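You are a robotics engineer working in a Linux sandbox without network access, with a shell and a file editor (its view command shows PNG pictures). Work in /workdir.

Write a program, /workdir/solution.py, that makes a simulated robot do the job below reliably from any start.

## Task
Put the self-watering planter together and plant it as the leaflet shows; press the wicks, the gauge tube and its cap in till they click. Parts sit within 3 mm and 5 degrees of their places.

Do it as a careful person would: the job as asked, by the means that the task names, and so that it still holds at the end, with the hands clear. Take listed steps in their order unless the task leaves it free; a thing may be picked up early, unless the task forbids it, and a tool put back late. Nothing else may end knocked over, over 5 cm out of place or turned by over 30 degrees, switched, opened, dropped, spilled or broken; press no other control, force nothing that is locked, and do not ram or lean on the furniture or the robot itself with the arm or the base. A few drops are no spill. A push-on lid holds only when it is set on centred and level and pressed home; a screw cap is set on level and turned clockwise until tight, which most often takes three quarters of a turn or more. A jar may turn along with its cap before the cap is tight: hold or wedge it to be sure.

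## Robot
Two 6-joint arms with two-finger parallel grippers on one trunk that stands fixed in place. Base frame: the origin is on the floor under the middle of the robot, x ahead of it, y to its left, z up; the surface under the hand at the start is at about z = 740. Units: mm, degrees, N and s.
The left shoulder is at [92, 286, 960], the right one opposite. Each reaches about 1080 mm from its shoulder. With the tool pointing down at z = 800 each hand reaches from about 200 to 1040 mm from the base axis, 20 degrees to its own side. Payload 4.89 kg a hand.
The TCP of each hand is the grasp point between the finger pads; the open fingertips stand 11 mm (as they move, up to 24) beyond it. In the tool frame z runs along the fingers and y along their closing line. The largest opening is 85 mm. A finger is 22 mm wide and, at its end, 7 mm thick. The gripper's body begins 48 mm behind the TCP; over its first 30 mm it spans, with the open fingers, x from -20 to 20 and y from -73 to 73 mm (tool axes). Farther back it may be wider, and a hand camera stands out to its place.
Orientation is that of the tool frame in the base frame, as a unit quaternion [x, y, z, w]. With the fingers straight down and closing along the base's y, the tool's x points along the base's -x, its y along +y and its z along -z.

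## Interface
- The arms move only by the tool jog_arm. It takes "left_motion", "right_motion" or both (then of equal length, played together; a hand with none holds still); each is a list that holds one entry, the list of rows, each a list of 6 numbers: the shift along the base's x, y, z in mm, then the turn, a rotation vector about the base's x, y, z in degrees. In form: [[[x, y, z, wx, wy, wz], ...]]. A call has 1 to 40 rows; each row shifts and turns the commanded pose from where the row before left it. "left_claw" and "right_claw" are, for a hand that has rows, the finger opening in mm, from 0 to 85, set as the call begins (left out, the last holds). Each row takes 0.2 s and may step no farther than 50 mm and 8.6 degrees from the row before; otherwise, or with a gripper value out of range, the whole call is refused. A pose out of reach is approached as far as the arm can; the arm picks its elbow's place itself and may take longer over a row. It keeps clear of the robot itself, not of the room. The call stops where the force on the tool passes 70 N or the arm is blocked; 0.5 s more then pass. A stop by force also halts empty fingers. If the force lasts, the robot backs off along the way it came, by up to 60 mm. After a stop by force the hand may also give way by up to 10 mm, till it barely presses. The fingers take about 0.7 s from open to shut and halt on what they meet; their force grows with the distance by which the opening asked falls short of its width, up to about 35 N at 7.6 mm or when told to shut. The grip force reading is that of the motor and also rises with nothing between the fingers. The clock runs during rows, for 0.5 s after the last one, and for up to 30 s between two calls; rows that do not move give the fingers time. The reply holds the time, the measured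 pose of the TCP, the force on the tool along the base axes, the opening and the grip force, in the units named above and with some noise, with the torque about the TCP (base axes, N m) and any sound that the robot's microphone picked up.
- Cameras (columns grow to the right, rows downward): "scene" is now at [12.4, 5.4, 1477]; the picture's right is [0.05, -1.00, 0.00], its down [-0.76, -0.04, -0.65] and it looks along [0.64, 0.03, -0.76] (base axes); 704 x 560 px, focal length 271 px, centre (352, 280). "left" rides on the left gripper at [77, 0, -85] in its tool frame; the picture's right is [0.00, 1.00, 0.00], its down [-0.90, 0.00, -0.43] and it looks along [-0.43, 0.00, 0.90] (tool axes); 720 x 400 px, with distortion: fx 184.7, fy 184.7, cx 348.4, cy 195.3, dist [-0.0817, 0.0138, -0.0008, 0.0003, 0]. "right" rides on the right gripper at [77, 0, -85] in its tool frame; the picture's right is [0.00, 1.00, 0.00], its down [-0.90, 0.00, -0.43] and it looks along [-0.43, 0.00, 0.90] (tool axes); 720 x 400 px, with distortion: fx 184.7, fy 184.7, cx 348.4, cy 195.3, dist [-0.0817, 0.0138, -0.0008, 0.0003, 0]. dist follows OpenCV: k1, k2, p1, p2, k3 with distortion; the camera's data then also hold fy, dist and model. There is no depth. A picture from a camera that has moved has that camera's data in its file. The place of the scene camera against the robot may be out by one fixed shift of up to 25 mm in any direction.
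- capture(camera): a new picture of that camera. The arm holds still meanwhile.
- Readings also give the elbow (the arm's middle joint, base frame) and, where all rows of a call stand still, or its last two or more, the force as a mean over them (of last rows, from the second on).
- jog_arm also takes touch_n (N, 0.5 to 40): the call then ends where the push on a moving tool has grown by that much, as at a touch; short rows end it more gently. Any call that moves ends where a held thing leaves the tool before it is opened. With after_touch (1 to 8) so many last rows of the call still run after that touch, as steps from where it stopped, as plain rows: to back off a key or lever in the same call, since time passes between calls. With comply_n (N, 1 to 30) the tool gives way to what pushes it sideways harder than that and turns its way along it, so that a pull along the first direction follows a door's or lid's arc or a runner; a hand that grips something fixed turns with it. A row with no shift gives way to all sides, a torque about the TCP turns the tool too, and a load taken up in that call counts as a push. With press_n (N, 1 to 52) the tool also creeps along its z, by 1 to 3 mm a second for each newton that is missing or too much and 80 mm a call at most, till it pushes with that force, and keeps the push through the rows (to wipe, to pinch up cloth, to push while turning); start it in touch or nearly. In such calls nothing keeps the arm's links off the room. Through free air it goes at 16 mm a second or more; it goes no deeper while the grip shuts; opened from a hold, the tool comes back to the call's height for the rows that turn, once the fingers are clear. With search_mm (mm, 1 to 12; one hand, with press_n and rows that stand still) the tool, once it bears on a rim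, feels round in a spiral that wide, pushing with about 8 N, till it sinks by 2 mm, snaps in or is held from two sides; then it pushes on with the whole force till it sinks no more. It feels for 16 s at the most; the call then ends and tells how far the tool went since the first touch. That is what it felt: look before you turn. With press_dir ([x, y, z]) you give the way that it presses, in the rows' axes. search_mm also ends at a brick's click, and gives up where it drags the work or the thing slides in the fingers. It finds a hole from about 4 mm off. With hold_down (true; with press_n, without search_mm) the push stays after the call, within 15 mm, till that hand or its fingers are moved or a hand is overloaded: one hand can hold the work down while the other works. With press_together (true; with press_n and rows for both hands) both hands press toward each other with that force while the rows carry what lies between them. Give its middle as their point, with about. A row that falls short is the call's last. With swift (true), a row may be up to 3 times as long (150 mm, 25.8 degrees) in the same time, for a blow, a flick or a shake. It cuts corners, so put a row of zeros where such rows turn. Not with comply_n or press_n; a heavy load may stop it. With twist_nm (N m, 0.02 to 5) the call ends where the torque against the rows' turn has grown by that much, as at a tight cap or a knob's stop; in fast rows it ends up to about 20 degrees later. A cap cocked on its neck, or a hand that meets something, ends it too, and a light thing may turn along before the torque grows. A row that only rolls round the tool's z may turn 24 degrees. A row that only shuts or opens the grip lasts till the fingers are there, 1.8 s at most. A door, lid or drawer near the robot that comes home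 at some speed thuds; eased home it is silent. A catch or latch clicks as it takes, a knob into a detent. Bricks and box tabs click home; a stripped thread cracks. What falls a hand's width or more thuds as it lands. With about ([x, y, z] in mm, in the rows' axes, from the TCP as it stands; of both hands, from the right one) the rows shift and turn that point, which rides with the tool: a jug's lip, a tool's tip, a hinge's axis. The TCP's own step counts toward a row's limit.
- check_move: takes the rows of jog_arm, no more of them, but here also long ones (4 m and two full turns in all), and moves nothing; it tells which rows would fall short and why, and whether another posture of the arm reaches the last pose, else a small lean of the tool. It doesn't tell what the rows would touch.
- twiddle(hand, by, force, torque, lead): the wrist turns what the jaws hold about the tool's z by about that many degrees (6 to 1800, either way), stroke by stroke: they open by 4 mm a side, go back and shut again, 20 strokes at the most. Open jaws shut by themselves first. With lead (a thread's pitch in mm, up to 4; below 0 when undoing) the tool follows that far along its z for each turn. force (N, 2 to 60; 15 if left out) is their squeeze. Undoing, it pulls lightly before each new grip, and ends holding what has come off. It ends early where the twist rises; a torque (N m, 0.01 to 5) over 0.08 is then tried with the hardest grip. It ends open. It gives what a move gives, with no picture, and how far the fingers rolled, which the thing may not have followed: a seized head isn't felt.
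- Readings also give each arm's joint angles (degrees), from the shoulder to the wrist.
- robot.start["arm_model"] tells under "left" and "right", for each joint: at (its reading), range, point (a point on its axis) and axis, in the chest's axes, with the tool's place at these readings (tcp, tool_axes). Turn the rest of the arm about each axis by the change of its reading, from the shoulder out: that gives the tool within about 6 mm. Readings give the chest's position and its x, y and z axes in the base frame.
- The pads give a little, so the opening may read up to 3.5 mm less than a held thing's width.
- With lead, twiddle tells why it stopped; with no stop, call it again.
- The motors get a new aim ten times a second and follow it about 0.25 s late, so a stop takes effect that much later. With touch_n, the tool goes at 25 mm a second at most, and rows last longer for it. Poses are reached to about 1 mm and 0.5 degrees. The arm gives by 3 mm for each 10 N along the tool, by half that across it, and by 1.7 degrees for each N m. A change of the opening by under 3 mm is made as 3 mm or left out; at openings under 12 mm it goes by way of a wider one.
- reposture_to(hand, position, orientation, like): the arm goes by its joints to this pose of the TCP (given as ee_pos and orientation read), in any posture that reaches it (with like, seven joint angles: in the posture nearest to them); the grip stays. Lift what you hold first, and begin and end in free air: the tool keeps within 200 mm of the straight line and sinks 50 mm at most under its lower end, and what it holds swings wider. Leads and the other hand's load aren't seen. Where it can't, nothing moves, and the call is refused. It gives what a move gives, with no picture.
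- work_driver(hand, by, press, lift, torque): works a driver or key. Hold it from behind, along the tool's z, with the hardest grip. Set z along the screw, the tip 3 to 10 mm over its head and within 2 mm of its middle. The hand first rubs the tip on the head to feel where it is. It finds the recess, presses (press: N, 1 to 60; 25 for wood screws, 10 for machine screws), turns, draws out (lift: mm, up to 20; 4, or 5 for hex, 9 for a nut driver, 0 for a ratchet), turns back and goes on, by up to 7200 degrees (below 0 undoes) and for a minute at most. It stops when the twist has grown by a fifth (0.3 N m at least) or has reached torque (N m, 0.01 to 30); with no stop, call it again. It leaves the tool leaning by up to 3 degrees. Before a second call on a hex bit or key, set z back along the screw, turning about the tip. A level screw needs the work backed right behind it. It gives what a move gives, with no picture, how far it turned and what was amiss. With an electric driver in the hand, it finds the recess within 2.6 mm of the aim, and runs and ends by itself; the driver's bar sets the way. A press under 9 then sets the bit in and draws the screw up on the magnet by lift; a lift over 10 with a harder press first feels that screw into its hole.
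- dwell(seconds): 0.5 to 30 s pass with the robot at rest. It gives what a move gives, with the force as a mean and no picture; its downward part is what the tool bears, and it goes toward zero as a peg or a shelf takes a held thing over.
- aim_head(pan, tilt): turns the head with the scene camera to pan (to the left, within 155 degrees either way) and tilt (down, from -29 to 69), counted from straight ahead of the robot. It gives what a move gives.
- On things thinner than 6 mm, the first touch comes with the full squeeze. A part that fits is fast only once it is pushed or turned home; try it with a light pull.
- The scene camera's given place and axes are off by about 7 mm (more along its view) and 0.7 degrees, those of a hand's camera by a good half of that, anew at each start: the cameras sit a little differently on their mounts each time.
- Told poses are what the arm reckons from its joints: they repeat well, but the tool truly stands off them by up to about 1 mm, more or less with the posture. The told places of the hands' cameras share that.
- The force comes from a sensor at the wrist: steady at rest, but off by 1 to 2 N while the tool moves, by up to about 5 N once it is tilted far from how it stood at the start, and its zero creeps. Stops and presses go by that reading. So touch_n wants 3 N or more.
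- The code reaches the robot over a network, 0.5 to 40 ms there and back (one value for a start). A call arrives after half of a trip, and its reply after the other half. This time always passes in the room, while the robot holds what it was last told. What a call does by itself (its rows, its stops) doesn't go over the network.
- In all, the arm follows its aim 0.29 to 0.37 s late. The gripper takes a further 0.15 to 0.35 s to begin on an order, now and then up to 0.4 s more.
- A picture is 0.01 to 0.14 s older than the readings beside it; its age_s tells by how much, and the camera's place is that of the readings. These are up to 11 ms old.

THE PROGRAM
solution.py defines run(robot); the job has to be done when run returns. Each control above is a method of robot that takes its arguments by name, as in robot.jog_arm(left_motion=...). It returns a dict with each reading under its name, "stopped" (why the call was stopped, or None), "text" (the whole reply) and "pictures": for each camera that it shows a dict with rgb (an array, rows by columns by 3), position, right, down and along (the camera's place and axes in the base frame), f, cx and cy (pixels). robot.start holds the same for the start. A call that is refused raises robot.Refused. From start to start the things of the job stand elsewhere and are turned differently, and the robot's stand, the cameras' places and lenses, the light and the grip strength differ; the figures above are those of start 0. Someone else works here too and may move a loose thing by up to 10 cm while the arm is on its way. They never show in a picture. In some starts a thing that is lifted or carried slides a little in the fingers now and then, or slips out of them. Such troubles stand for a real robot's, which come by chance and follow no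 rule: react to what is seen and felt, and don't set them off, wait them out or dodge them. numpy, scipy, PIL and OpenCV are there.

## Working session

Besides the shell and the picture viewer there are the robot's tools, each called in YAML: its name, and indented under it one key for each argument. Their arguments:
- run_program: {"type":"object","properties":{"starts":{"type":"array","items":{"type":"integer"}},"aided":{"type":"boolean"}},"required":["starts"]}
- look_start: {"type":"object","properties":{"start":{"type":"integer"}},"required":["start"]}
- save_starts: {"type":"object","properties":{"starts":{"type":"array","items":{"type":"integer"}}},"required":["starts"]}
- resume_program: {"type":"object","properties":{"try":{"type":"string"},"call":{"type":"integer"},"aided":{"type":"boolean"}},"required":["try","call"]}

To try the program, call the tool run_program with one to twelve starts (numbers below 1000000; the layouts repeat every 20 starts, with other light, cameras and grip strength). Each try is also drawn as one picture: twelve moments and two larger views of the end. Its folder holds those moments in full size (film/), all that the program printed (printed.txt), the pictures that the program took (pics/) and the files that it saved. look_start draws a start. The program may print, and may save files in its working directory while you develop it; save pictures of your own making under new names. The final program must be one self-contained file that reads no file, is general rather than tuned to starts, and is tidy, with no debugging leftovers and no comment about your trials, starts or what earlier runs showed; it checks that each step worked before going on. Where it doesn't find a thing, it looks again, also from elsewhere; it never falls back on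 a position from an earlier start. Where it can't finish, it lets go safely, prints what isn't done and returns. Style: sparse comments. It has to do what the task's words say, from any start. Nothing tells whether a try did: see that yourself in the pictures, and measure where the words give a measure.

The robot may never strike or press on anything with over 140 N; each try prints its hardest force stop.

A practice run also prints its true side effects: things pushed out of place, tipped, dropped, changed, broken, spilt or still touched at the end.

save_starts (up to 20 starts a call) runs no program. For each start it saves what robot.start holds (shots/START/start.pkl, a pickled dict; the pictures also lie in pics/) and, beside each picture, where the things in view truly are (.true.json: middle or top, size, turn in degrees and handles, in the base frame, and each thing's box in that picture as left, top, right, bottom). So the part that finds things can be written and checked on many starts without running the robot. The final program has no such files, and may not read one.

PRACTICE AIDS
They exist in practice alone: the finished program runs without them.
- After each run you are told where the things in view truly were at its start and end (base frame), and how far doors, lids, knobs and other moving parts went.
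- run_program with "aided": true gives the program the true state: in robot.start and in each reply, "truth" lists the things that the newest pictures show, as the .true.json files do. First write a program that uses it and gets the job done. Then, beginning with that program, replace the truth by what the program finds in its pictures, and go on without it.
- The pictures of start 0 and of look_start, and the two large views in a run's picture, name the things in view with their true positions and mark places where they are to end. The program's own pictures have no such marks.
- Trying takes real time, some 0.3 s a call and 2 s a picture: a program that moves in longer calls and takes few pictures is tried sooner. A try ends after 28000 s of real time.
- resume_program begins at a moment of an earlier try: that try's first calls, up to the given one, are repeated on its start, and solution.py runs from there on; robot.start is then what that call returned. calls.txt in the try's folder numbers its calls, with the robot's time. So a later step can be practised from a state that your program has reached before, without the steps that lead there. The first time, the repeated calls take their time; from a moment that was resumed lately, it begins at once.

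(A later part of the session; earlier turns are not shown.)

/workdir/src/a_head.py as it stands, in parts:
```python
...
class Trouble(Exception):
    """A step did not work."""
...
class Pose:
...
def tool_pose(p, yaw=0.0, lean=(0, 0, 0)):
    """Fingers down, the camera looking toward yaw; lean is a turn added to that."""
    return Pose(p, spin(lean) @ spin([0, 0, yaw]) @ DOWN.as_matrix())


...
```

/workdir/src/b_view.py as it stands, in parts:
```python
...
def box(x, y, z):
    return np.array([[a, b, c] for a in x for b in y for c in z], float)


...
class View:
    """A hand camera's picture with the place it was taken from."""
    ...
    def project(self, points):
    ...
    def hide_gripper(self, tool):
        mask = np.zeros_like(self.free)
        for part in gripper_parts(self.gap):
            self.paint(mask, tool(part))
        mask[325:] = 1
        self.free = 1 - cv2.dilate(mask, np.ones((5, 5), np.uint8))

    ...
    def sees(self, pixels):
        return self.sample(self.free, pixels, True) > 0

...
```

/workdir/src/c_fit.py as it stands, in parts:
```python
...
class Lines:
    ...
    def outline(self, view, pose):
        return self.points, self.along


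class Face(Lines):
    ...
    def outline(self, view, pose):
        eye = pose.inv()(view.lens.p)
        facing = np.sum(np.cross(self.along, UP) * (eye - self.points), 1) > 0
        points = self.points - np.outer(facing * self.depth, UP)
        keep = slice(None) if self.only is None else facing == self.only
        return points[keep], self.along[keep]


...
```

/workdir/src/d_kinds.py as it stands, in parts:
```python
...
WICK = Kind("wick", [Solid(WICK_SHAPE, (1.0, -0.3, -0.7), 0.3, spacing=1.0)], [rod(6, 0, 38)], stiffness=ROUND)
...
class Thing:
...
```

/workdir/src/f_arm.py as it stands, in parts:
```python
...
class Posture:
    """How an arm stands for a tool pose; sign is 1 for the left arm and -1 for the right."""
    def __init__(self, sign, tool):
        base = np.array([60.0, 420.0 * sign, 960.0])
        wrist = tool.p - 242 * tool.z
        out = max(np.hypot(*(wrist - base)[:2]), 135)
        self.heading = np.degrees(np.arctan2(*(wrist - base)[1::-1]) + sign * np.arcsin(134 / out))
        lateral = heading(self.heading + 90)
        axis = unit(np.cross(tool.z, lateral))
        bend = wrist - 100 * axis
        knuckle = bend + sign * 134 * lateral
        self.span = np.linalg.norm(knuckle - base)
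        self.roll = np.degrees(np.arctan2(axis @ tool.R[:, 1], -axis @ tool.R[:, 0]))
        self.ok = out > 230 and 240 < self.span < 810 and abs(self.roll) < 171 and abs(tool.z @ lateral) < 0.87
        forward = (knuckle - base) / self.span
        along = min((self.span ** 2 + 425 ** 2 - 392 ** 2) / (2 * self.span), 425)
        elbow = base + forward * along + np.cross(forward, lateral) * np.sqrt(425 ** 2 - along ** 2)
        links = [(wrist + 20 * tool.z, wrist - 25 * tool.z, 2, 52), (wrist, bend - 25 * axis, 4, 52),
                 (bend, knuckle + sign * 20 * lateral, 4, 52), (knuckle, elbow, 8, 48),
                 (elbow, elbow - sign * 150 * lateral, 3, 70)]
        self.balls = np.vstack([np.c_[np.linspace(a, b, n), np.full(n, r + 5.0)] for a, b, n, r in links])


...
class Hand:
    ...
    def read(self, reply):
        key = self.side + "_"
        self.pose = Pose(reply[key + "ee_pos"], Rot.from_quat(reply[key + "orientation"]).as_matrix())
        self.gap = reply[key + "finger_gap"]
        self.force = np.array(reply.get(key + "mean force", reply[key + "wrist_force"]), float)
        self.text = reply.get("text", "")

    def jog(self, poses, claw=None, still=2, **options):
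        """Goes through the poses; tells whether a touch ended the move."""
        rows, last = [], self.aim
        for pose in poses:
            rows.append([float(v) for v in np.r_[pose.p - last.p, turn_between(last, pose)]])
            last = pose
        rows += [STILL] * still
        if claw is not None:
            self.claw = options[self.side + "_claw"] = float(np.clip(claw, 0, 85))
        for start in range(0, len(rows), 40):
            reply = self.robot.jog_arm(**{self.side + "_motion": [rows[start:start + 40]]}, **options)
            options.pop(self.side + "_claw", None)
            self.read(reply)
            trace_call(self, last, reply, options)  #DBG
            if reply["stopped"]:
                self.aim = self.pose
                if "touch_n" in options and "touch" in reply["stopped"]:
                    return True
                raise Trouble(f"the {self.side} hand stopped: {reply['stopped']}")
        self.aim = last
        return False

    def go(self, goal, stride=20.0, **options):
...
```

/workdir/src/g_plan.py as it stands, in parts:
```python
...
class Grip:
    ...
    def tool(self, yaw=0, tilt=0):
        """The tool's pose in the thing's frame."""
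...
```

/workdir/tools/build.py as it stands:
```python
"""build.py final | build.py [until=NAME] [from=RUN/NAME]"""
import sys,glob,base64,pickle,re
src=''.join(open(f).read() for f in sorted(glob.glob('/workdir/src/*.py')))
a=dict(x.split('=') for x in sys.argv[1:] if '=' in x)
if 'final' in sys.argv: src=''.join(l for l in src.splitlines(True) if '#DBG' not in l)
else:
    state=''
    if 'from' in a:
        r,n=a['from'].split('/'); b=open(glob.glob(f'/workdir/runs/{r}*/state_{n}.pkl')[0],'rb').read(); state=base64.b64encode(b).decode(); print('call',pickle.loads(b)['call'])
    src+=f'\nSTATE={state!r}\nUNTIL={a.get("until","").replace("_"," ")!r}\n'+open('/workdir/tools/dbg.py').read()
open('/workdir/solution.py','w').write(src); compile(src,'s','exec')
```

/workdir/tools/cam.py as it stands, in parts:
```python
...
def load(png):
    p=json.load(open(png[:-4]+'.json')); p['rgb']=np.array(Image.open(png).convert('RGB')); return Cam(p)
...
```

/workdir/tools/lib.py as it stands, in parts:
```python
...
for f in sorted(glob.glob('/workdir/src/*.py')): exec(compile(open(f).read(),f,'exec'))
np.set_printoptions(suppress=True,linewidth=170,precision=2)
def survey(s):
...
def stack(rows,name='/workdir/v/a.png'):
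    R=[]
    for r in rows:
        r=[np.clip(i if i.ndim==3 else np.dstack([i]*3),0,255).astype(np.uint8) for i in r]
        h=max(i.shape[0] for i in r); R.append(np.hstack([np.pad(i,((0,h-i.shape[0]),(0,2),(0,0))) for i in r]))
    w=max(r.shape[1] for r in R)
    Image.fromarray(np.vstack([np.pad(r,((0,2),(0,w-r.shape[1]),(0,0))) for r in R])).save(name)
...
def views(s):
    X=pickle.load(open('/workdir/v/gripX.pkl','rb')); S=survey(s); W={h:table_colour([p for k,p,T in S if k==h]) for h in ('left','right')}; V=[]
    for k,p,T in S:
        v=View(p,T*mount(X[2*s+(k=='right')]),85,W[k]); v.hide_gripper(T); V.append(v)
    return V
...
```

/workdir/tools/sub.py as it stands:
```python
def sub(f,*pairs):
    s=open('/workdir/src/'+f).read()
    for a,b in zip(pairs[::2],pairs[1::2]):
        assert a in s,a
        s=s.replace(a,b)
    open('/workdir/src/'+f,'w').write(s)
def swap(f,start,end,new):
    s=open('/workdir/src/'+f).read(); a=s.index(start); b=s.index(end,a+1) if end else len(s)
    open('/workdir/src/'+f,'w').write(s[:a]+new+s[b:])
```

run_program:
  starts: [13]

```text
start 13: the program ran to its end; ended at 103 s after 66 calls; force stops 1, the hardest at 72 N; side effects: none; picture: runs/009_start13/film.png
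truly, at the start (base frame, mm): stoneware trough middle [645.0, 20.0, 777.0], turned -90.0 degrees; planter deck middle [779.0, -5.0, 752.0], turned -88.0 degrees; gauge float middle [775.0, 345.0, 799.0], turned 180.0 degrees; mesh basket middle [522.0, -76.0, 762.0], turned -11.0 degrees; green shamrock seedling middle [1009.0, -320.0, 790.0], turned 101.0 degrees; green plant label middle [771.0, -377.0, 769.0], turned -75.0 degrees; mesh basket middle [520.0, 288.0, 762.0], turned -131.0 degrees; pink cyclamen seedling middle [504.0, -200.0, 792.0], turned 60.0 degrees; pink plant label middle [813.0, -366.0, 769.0], turned -75.0 degrees; mesh basket middle [534.0, 186.0, 762.0], turned -149.0 degrees; purple shamrock seedling middle [408.0, -80.0, 790.0], turned -140.0 degrees; purple plant label middle [792.0, -288.0, 769.0], turned -75.0 degrees; mesh basket middle [614.0, 400.0, 762.0], turned -48.0 degrees; white cyclamen seedling middle [517.0, -324.0, 792.0], turned -77.0 degrees; white plant label middle [750.0, -300.0, 769.0], turned -75.0 degrees; clay wick middle [621.0, 322.0, 746.0], turned 101.0 degrees
truly, at the end (base frame, mm): stoneware trough middle [645.0, 20.0, 777.0], turned -90.0 degrees; planter deck middle [779.0, -5.0, 752.0], turned -88.0 degrees; gauge float middle [775.0, 345.0, 799.0], turned 180.0 degrees; mesh basket middle [522.0, -76.0, 762.0], turned -11.0 degrees; green shamrock seedling middle [1009.0, -320.0, 790.0], turned 101.0 degrees; green plant label middle [771.0, -377.0, 769.0], turned -75.0 degrees; mesh basket middle [520.0, 288.0, 762.0], turned -131.0 degrees; pink cyclamen seedling middle [504.0, -200.0, 792.0], turned 60.0 degrees; pink plant label middle [813.0, -366.0, 769.0], turned -75.0 degrees; mesh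 basket middle [534.0, 186.0, 762.0], turned -149.0 degrees; purple shamrock seedling middle [408.0, -80.0, 790.0], turned -140.0 degrees; purple plant label middle [792.0, -288.0, 769.0], turned -75.0 degrees; mesh basket middle [614.0, 400.0, 762.0], turned -48.0 degrees; white cyclamen seedling middle [517.0, -324.0, 792.0], turned -77.0 degrees; white plant label middle [750.0, -300.0, 769.0], turned -75.0 degrees; clay wick middle [621.0, 322.0, 746.0], turned 101.0 degrees
Stopped: the left hand stopped: stopped in row 5 (left hand): the force on the tool passed its limit at 72 N (the readings are from after the stop) (hand on the other arm); the commanded pose is now the measured one. Not done: wick 1, wick 2
```

```bash
cd /workdir; cat > tools/lg <<'E'
#!/bin/bash
# lg RUNPREFIX [all] : print the log
d=$(ls -d /workdir/runs/$1* | tail -1); if [ "$2" = all ]; then cat $d/log.txt; else grep -v '^[0-9]* ~' $d/log.txt; fi | sed 's/-0\.0\b/0/g; s/\.0\b//g; s/; the commanded pose is now the measured one//; s/(the readings are from after the stop)//' | cut -c1-210
E
chmod +x tools/lg; tools/lg 009 all | tail -36; tail -3 runs/009_start13/calls.txt | cut -c1-200
```

```text
42    ! None left hand out of reach, approached as far as the arm can: row 2 (row 2: the arm would meet the other arm; short by 11 mm and 0 degrees)
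42 ~ l [545.9 11.2 1071.6] err [-260.8 -250.1 131.6] [17.9 2.6 168.7] F [4.9 30.5 3.8] gap 81.90 t 76.60
43 ~ view 43
43 found again parts rack [766.3 345 740] [775.2 345 740]
43 take wick [815.2 420.8 745] left score 6.04 yaw [-5.7 21.3 0] 15.00
44 ~ l [558.7 164.7 1004.4] err [-264.2 -258.2 130.3] [77 23.1 149.9] F [-1.8 0 0.8] gap 25.50 t 81.70
45 ~ view 45
45   see parts rack q 0.00 by [0 0 0] 0.00
46 ~ l [472.4 90.2 1070.3] err [-264.1 -258 130.3] [18.7 0.6 169.2] F [-0.7 -0.1 0.4] gap 84.70 t 84.00
47 ~ view 47
48    ! None left hand out of reach, approached as far as the arm can: row 1 (row 1: joint 6 at its end (1 is at the shoulder); short by 14 mm and 1 degrees)
48 ~ l [489.2 104.3 1070.1] err [-325.3 -316.1 130.1] [18 0.1 169.9] F [-0.6 -0.3 0.5] gap 84.70 t 85.00
49 ~ view 49
50    ! None left hand out of reach, approached as far as the arm can: row 3 (row 3: the arm would meet the other arm; short by 5 mm and 0 degrees)
50 ~ l [476.5 -10.2 1070.4] err [-321.2 -271.5 130.4] [18 -0.1 169.8] F [-0.6 0.5 -0.2] gap 84.70 t 86.50
51 ~ view 51
52 ~ l [305.4 77.5 1070.3] err [-321.2 -271.3 130.3] [18.2 -0.5 170] F [-0.9 0.2 0.2] gap 84.70 t 89.50
53 ~ view 53
54    ! None left hand out of reach, approached as far as the arm can: row 3 (row 3: joint 6 at its end (1 is at the shoulder); short by 10 mm and 0 degrees)
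54 ~ l [378.7 141.4 1069.8] err [-327.3 -278 129.8] [18.2 -0.6 170.2] F [-0.6 -0.1 0.8] gap 84.70 t 90.80
55 ~ view 55
56 ~ l [358 -18 1070.3] err [-328 -278.7 130.3] [18 -0.6 170.2] F [-0.8 -0.5 0.6] gap 84.70 t 93.00
57 ~ view 57
58 ~ l [468.7 194.2 1070.3] err [-327.7 -278.7 130.3] [18.3 2.5 170.1] F [-0.8 0.1 0.3] gap 84.70 t 96.30
59 ~ view 59
60    ! None left hand out of reach, approached as far as the arm can: row 1 (row 1: joint 6 at its end (1 is at the shoulder); short by 22 mm and 1 degrees)
60 ~ l [477.5 205.1 1070.2] err [-383 -352.6 130.2] [18.3 2.6 170.7] F [-1.2 -0.3 0.4] gap 84.70 t 97.20
61 ~ view 61
62 ~ l [488.8 45.2 1070.3] err [-383.2 -352.9 130.3] [18.3 2.6 170.7] F [-1 -0.2 0.6] gap 84.70 t 99.40
63 ~ view 63
64    ! None left hand out of reach, approached as far as the arm can: row 2 (row 2: the arm would meet the other arm; short by 7 mm and 1 degrees)
64 ~ l [462.5 -18.3 1070.3] err [-334.8 -241.1 130.3] [-18.6 1.2 -174.8] F [0.3 2.7 1.1] gap 84.70 t 101.30
65 ~ view 65
66    ! stopped in row 5 (left hand): the force on the tool passed its limit at 72 N  (hand on the other arm)
66 ~ l [528.8 24.1 1069.2] err [-356.8 -257.9 129.2] [19.6 0.6 176.8] F [-56.8 -34.1 6] gap 84.70 t 102.80
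66 == end
64 101.3 s jog_arm
65 101.3 s capture
66 102.8 s jog_arm
```

```bash
cd /workdir; tools/lg 009 all | grep -v view | sed -n 19,24p; python - <<'E'
exec(open('/workdir/tools/sub.py').read())
sub('f_arm.py','np.arctan2(axis @ tool.R[:, 1], -axis @ tool.R[:, 0])','np.arctan2(-axis @ tool.R[:, 1], -axis @ tool.R[:, 0])',
'''        self.aim = last
        return False
''','''            if "out of reach" in self.text:
                self.aim = self.pose
                raise Trouble(f"the {self.side} hand can't follow its way")
        self.aim = last
        return False
''')
E
python -c "
exec(open('/workdir/tools/lib.py').read())
print(Posture(1,tool_pose([600,300,900],40)).roll,Posture(-1,tool_pose([600,-300,900],40)).roll)"; python tools/build.py until=wick_2 from=009_start13/wick_1
```

```text
29    ! None right hand out of reach, approached as far as the arm can: row 15 (row 15: joint 6 at its end (1 is at the shoulder); short by 1 mm and 3 degrees)
29 ~ r [596.5 -82.2 972.7] err [36.5 -22.2 12.7] [48.7 3 -156.3] F [0.1 0 -0.4] gap 85.00 t 46.00
31 ~ r [596.9 -112.2 991.7] err [36.9 -22.2 11.7] [2.8 21.5 -162.2] F [-0.4 -0.1 -0.3] gap 85.00 t 49.90
33 ~ r [506.3 -81 992.1] err [36.3 -21 12.1] [-21.6 2.3 -162.9] F [-0.3 -0.7 0] gap 85.00 t 53.80
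34 == wick 1
34 take wick [825.2 420.1 745] left score 6.04 yaw [-5.7 21.3 0] 15.00
38.51008132764407 41.48991867235593
call 34
```

```bash
cd /workdir; python tools/build.py until=wick_2
```

```text
(no output)
```

run_program:
  starts: [13]

```text
start 13: the program ran to its end; ended at 107 s after 50 calls; force stops 0; side effects: sw wick0 is still touched; picture: runs/010_start13/film.png
truly, at the start (base frame, mm): stoneware trough middle [645.0, 20.0, 777.0], turned -90.0 degrees; planter deck middle [779.0, -5.0, 752.0], turned -88.0 degrees; gauge float middle [775.0, 345.0, 799.0], turned 180.0 degrees; mesh basket middle [522.0, -76.0, 762.0], turned -11.0 degrees; green shamrock seedling middle [1009.0, -320.0, 790.0], turned 101.0 degrees; green plant label middle [771.0, -377.0, 769.0], turned -75.0 degrees; mesh basket middle [520.0, 288.0, 762.0], turned -131.0 degrees; pink cyclamen seedling middle [504.0, -200.0, 792.0], turned 60.0 degrees; pink plant label middle [813.0, -366.0, 769.0], turned -75.0 degrees; mesh basket middle [534.0, 186.0, 762.0], turned -149.0 degrees; purple shamrock seedling middle [408.0, -80.0, 790.0], turned -140.0 degrees; purple plant label middle [792.0, -288.0, 769.0], turned -75.0 degrees; mesh basket middle [614.0, 400.0, 762.0], turned -48.0 degrees; white cyclamen seedling middle [517.0, -324.0, 792.0], turned -77.0 degrees; white plant label middle [750.0, -300.0, 769.0], turned -75.0 degrees; clay wick middle [621.0, 322.0, 746.0], turned 101.0 degrees
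truly, at the end (base frame, mm): stoneware trough middle [645.0, 20.0, 777.0], turned -90.0 degrees; planter deck middle [779.0, -5.0, 752.0], turned -88.0 degrees; gauge float middle [775.0, 345.0, 799.0], turned 180.0 degrees; mesh basket middle [522.0, -76.0, 762.0], turned -11.0 degrees; green shamrock seedling middle [1009.0, -320.0, 790.0], turned 101.0 degrees; green plant label middle [771.0, -377.0, 769.0], turned -75.0 degrees; mesh basket middle [520.0, 288.0, 762.0], turned -131.0 degrees; pink cyclamen seedling middle [504.0, -200.0, 792.0], turned 60.0 degrees; pink plant label middle [813.0, -366.0, 769.0], turned -75.0 degrees; mesh basket middle [534.0, 186.0, 762.0], turned -149.0 degrees; purple shamrock seedling middle [408.0, -80.0, 790.0], turned -140.0 degrees; purple plant label middle [792.0, -288.0, 769.0], turned -75.0 degrees; mesh basket middle [614.0, 400.0, 762.0], turned -48.0 degrees; white cyclamen seedling middle [517.0, -324.0, 792.0], turned -77.0 degrees; white plant label middle [750.0, -300.0, 769.0], turned -75.0 degrees; clay wick middle [657.0, 157.0, 769.0], turned 15.0 degrees
Stopped: the left hand stopped: stopped in row 17 (left hand): the force on the tool changed by as much as was asked; the commanded pose now lies on the row's line, as far along as the tool got. Not done: wick 1, wick 2
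```

```bash
cd /workdir; tools/lg 010 all | grep -v view | tail -n +19 | head -70
```

```text
33 ~ r [470.7 -59.6 979.6] err [0.7 0.4 -0.4] [0.1 0 0.1] F [-0.3 0 -0.1] gap 85.00 t 55.50
34 == wick 1
34 take wick [825.2 420.1 745] left score 6.04 yaw [-5.7 21.3 0] 15.00
35 ~ r [341 -329 1089.3] err [1 1 -0.7] [0.3 -0.1 0.1] F [-0.5 0.7 -0.2] gap 85.00 t 73.70
36 ~ l [834 422.3 873.6] err [1 0.2 -0.5] [0.1 -0.1 0.1] F [-1.1 0.1 1] gap 25.50 t 79.00
37   see parts rack q 0.90 by [0.1 0 0] 0.03
38 ~ l [834.1 422.3 822.5] err [1.1 0.1 -1.1] [0.1 -0.1 0.1] F [-1.4 -0.1 0.9] gap 25.50 t 81.30
39   see parts rack q 0.83 by [0 -0.1 0] -0.09
40 ~ l [834 422.2 788.6] err [0.8 0.2 -0.5] [0.1 -0.1 0.1] F [-1.2 0.1 1.1] gap 25.50 t 84.30
41 ~ l [834 422.2 788.7] err [0.8 0.2 -0.4] [0.1 -0.1 0.1] F [-1.2 0.2 1.3] gap 11.90 t 86.40
41   gap 11.90 force [-1.2 0.2 1.3] off [-0.9 0 0.1]
42 ~ l [834 422.2 808.5] err [0.8 0.2 -0.6] [0.1 -0.1 0.1] F [-1 0.3 0.4] gap 11.90 t 88.10
43 ~ l [833.9 422.1 873.3] err [0.7 0.1 -0.8] [0.1 -0.1 0.1] F [-1.2 0 0.3] gap 11.90 t 90.20
43 bring wick score 10.84 [10.9 -19 0] -149.83
44 ~ l [649.8 153.2 889.3] err [0.2 -0.1 -0.4] [0.2 0 0.2] F [0.7 0 -0.3] gap 11.90 t 97.10
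45   held wick q 0.31 [-0.2 -0.1 -0.1] [0 -0.4 0] gap 11.90
45   see trough q 0.70 by [0.2 0.2 0] 0.05
46 ~ l [649.5 153.4 833.6] err [0.1 0.2 -1.1] [-0.2 -0.1 0.1] F [0.6 0.1 0] gap 11.90 t 99.90
47   held wick q 0.17 [0 0 0] [0 -0.2 0] gap 11.90
47   see trough q 0.73 by [-0.4 -0.1 0] -0.03
48 ~ l [649.9 153.3 809.3] err [0.9 0.2 -0.4] [-0.2 -0.1 0.1] F [0.7 0.1 -0.1] gap 11.90 t 102.00
49 ~ l [649.8 153.2 805.8] err [0.8 0.1 -0.9] [-0.2 -0.1 0.1] F [0.6 0.1 -0.2] gap 11.90 t 103.60
49   over [0.8 0 16.1] [-0.2 -0.1 0.1] [0.6 0.1 -0.2]
50    ! stopped in row 17 (left hand): the force on the tool changed by as much as was asked; the commanded pose now lies on the row's line, as far along as the tool got
50 ~ l [649.3 153.2 792.8] err [0.3 0.1 4.6] [-0.1 -0.1 0.2] F [0.5 0.5 1.4] gap 11.90 t 107.40
50 == end
```

```bash
cd /workdir; cat >> tools/lib.py <<'E'
def rview(run,n):
    d=sorted(glob.glob(f'/workdir/runs/{run}*'))[-1]; r=[v for v in pickle.load(open(d+'/views.pkl','rb')) if v['n']==n][0]
    f=glob.glob(d+f'/pics/{n:03d}_*.png')[0]; p=json.load(open(f[:-4]+'.json')); p['rgb']=np.array(Image.open(f).convert('RGB'))
    T=Pose(*r['pose']); v=View(p,T*Pose(*r['mount']),max(r['gap']-.4,0),r['white']); v.hide_gripper(T); v.tool=T
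    v.held=r['hold'] and T*Pose(*r['hold'][1:]); v.things=[Thing(eval(k),Pose(p,R),c) for k,p,R,c,o in r['things']]
    return v
def crop(v,box=(230,110,470,330),k=2,gamma=.8,items=()):
    im=cv2.resize((255*(v.raw/255)**gamma).astype(np.uint8),None,fx=k,fy=k,interpolation=cv2.INTER_CUBIC)
    for parts,pose in items:
        for part in parts:
            px=v.project(pose(part.outline(v,pose)[0]))
            for p,f in zip(px,v.sees(px)): cv2.circle(im,tuple((p*k+(k-1)/2).round().astype(int).tolist()),0,(0,255,0) if f else (255,0,255),-1)
    return im[box[1]*k:box[3]*k,box[0]*k:box[2]*k]
E
ls runs/010_start13/pics | tail -5; python -c "
exec(open('/workdir/tools/lib.py').read())
V=[rview('010',n) for n in (39,45,47)]
stack([[crop(v,(270,150,430,310),3,items=[(WICK.edges,v.held)] if v.held else []) for v in V]])"
```

```text
049_left.png
058_left.json
058_left.png
060_left.json
060_left.pngTraceback (most recent call last):
  File "<string>", line 3, in <module>
    V=[rview('010',n) for n in (39,45,47)]
       ~~~~~^^^^^^^^^
  File "<string>", line 106, in rview
IndexError: list index out of range
```

View /workdir/v/a.png

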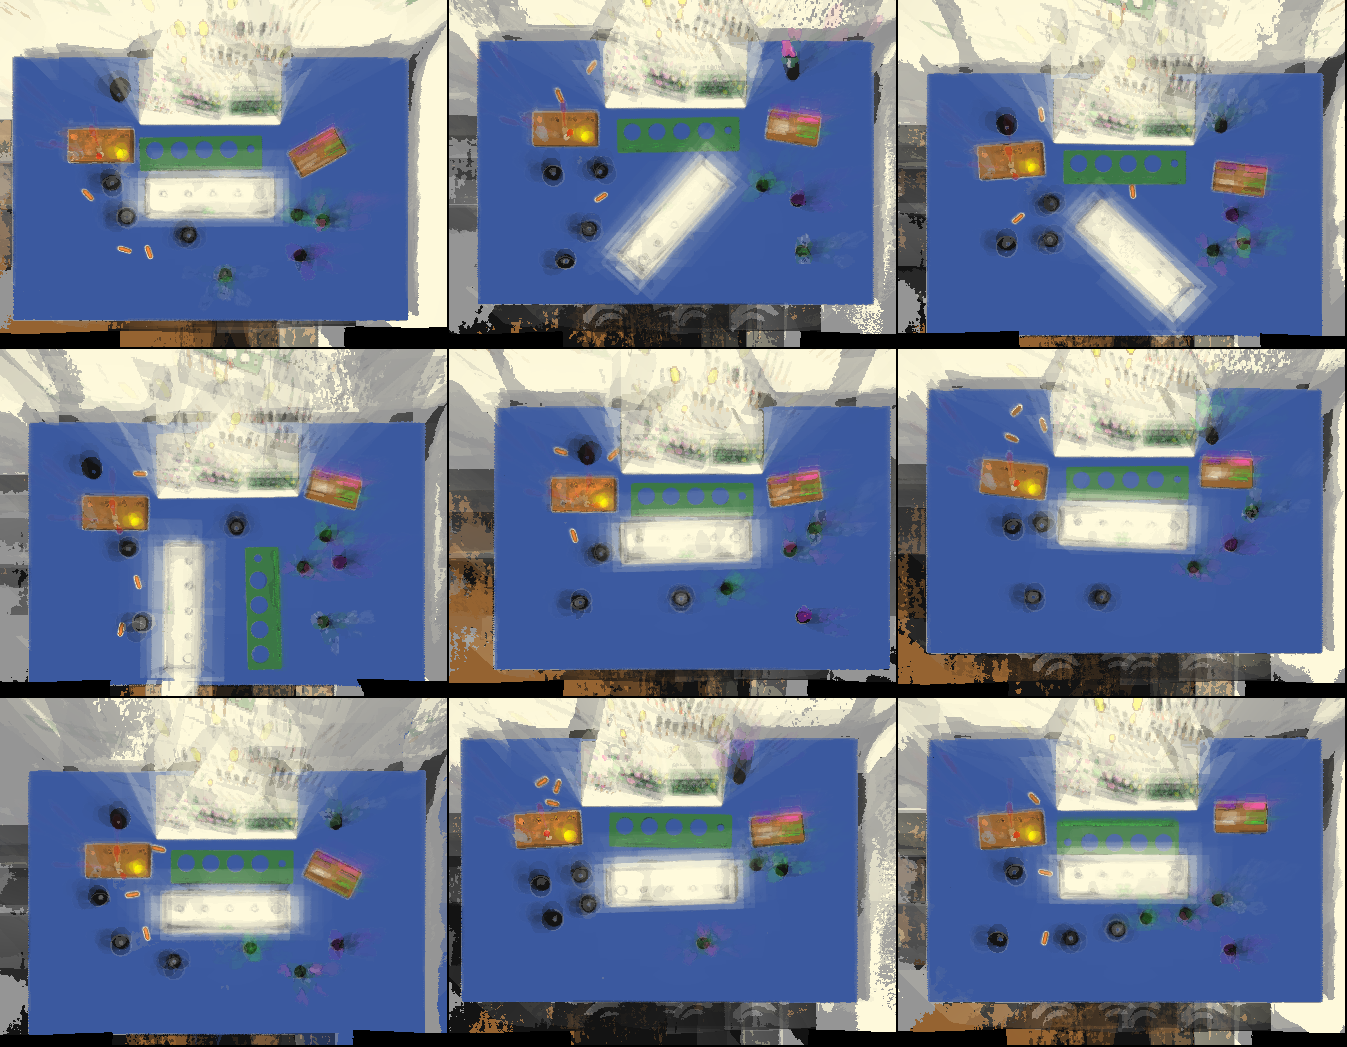

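```bash
cd /workdir; python - <<'E'
s=open('tools/lib.py').read()
s=s.replace("r=[v for v in pickle.load(open(d+'/views.pkl','rb')) if v['n']==n][0]","A=pickle.load(open(d+'/views.pkl','rb')); i=[v['n'] for v in A].index(n); r=A[i]")
s=s.replace("f=glob.glob(d+f'/pics/{n:03d}_*.png')[0]; p=json.load(open(f[:-4]+'.json')); p['rgb']=np.array(Image.open(f).convert('RGB'))\n    T=Pose(*r","f=sorted(glob.glob(d+'/pics/*.png'),key=lambda f:int(os.path.basename(f).split('_')[0]))[i-len(A)]; p=json.load(open(f[:-4]+'.json')); p['rgb']=np.array(Image.open(f).convert('RGB'))\n    T=Pose(*r")
s=s.replace("np.set_printoptions","if os.path.exists('/workdir/v/a.png'): os.remove('/workdir/v/a.png')\nnp.set_printoptions",1)
open('tools/lib.py','w').write(s)
E
python -c "
exec(open('/workdir/tools/lib.py').read())
V=[rview('010',n) for n in (39,45,47)]
stack([[crop(v,(270,150,430,310),3,items=[(WICK.edges,v.held)] if v.held else []) for v in V]])"
```

```text
(no output)
```

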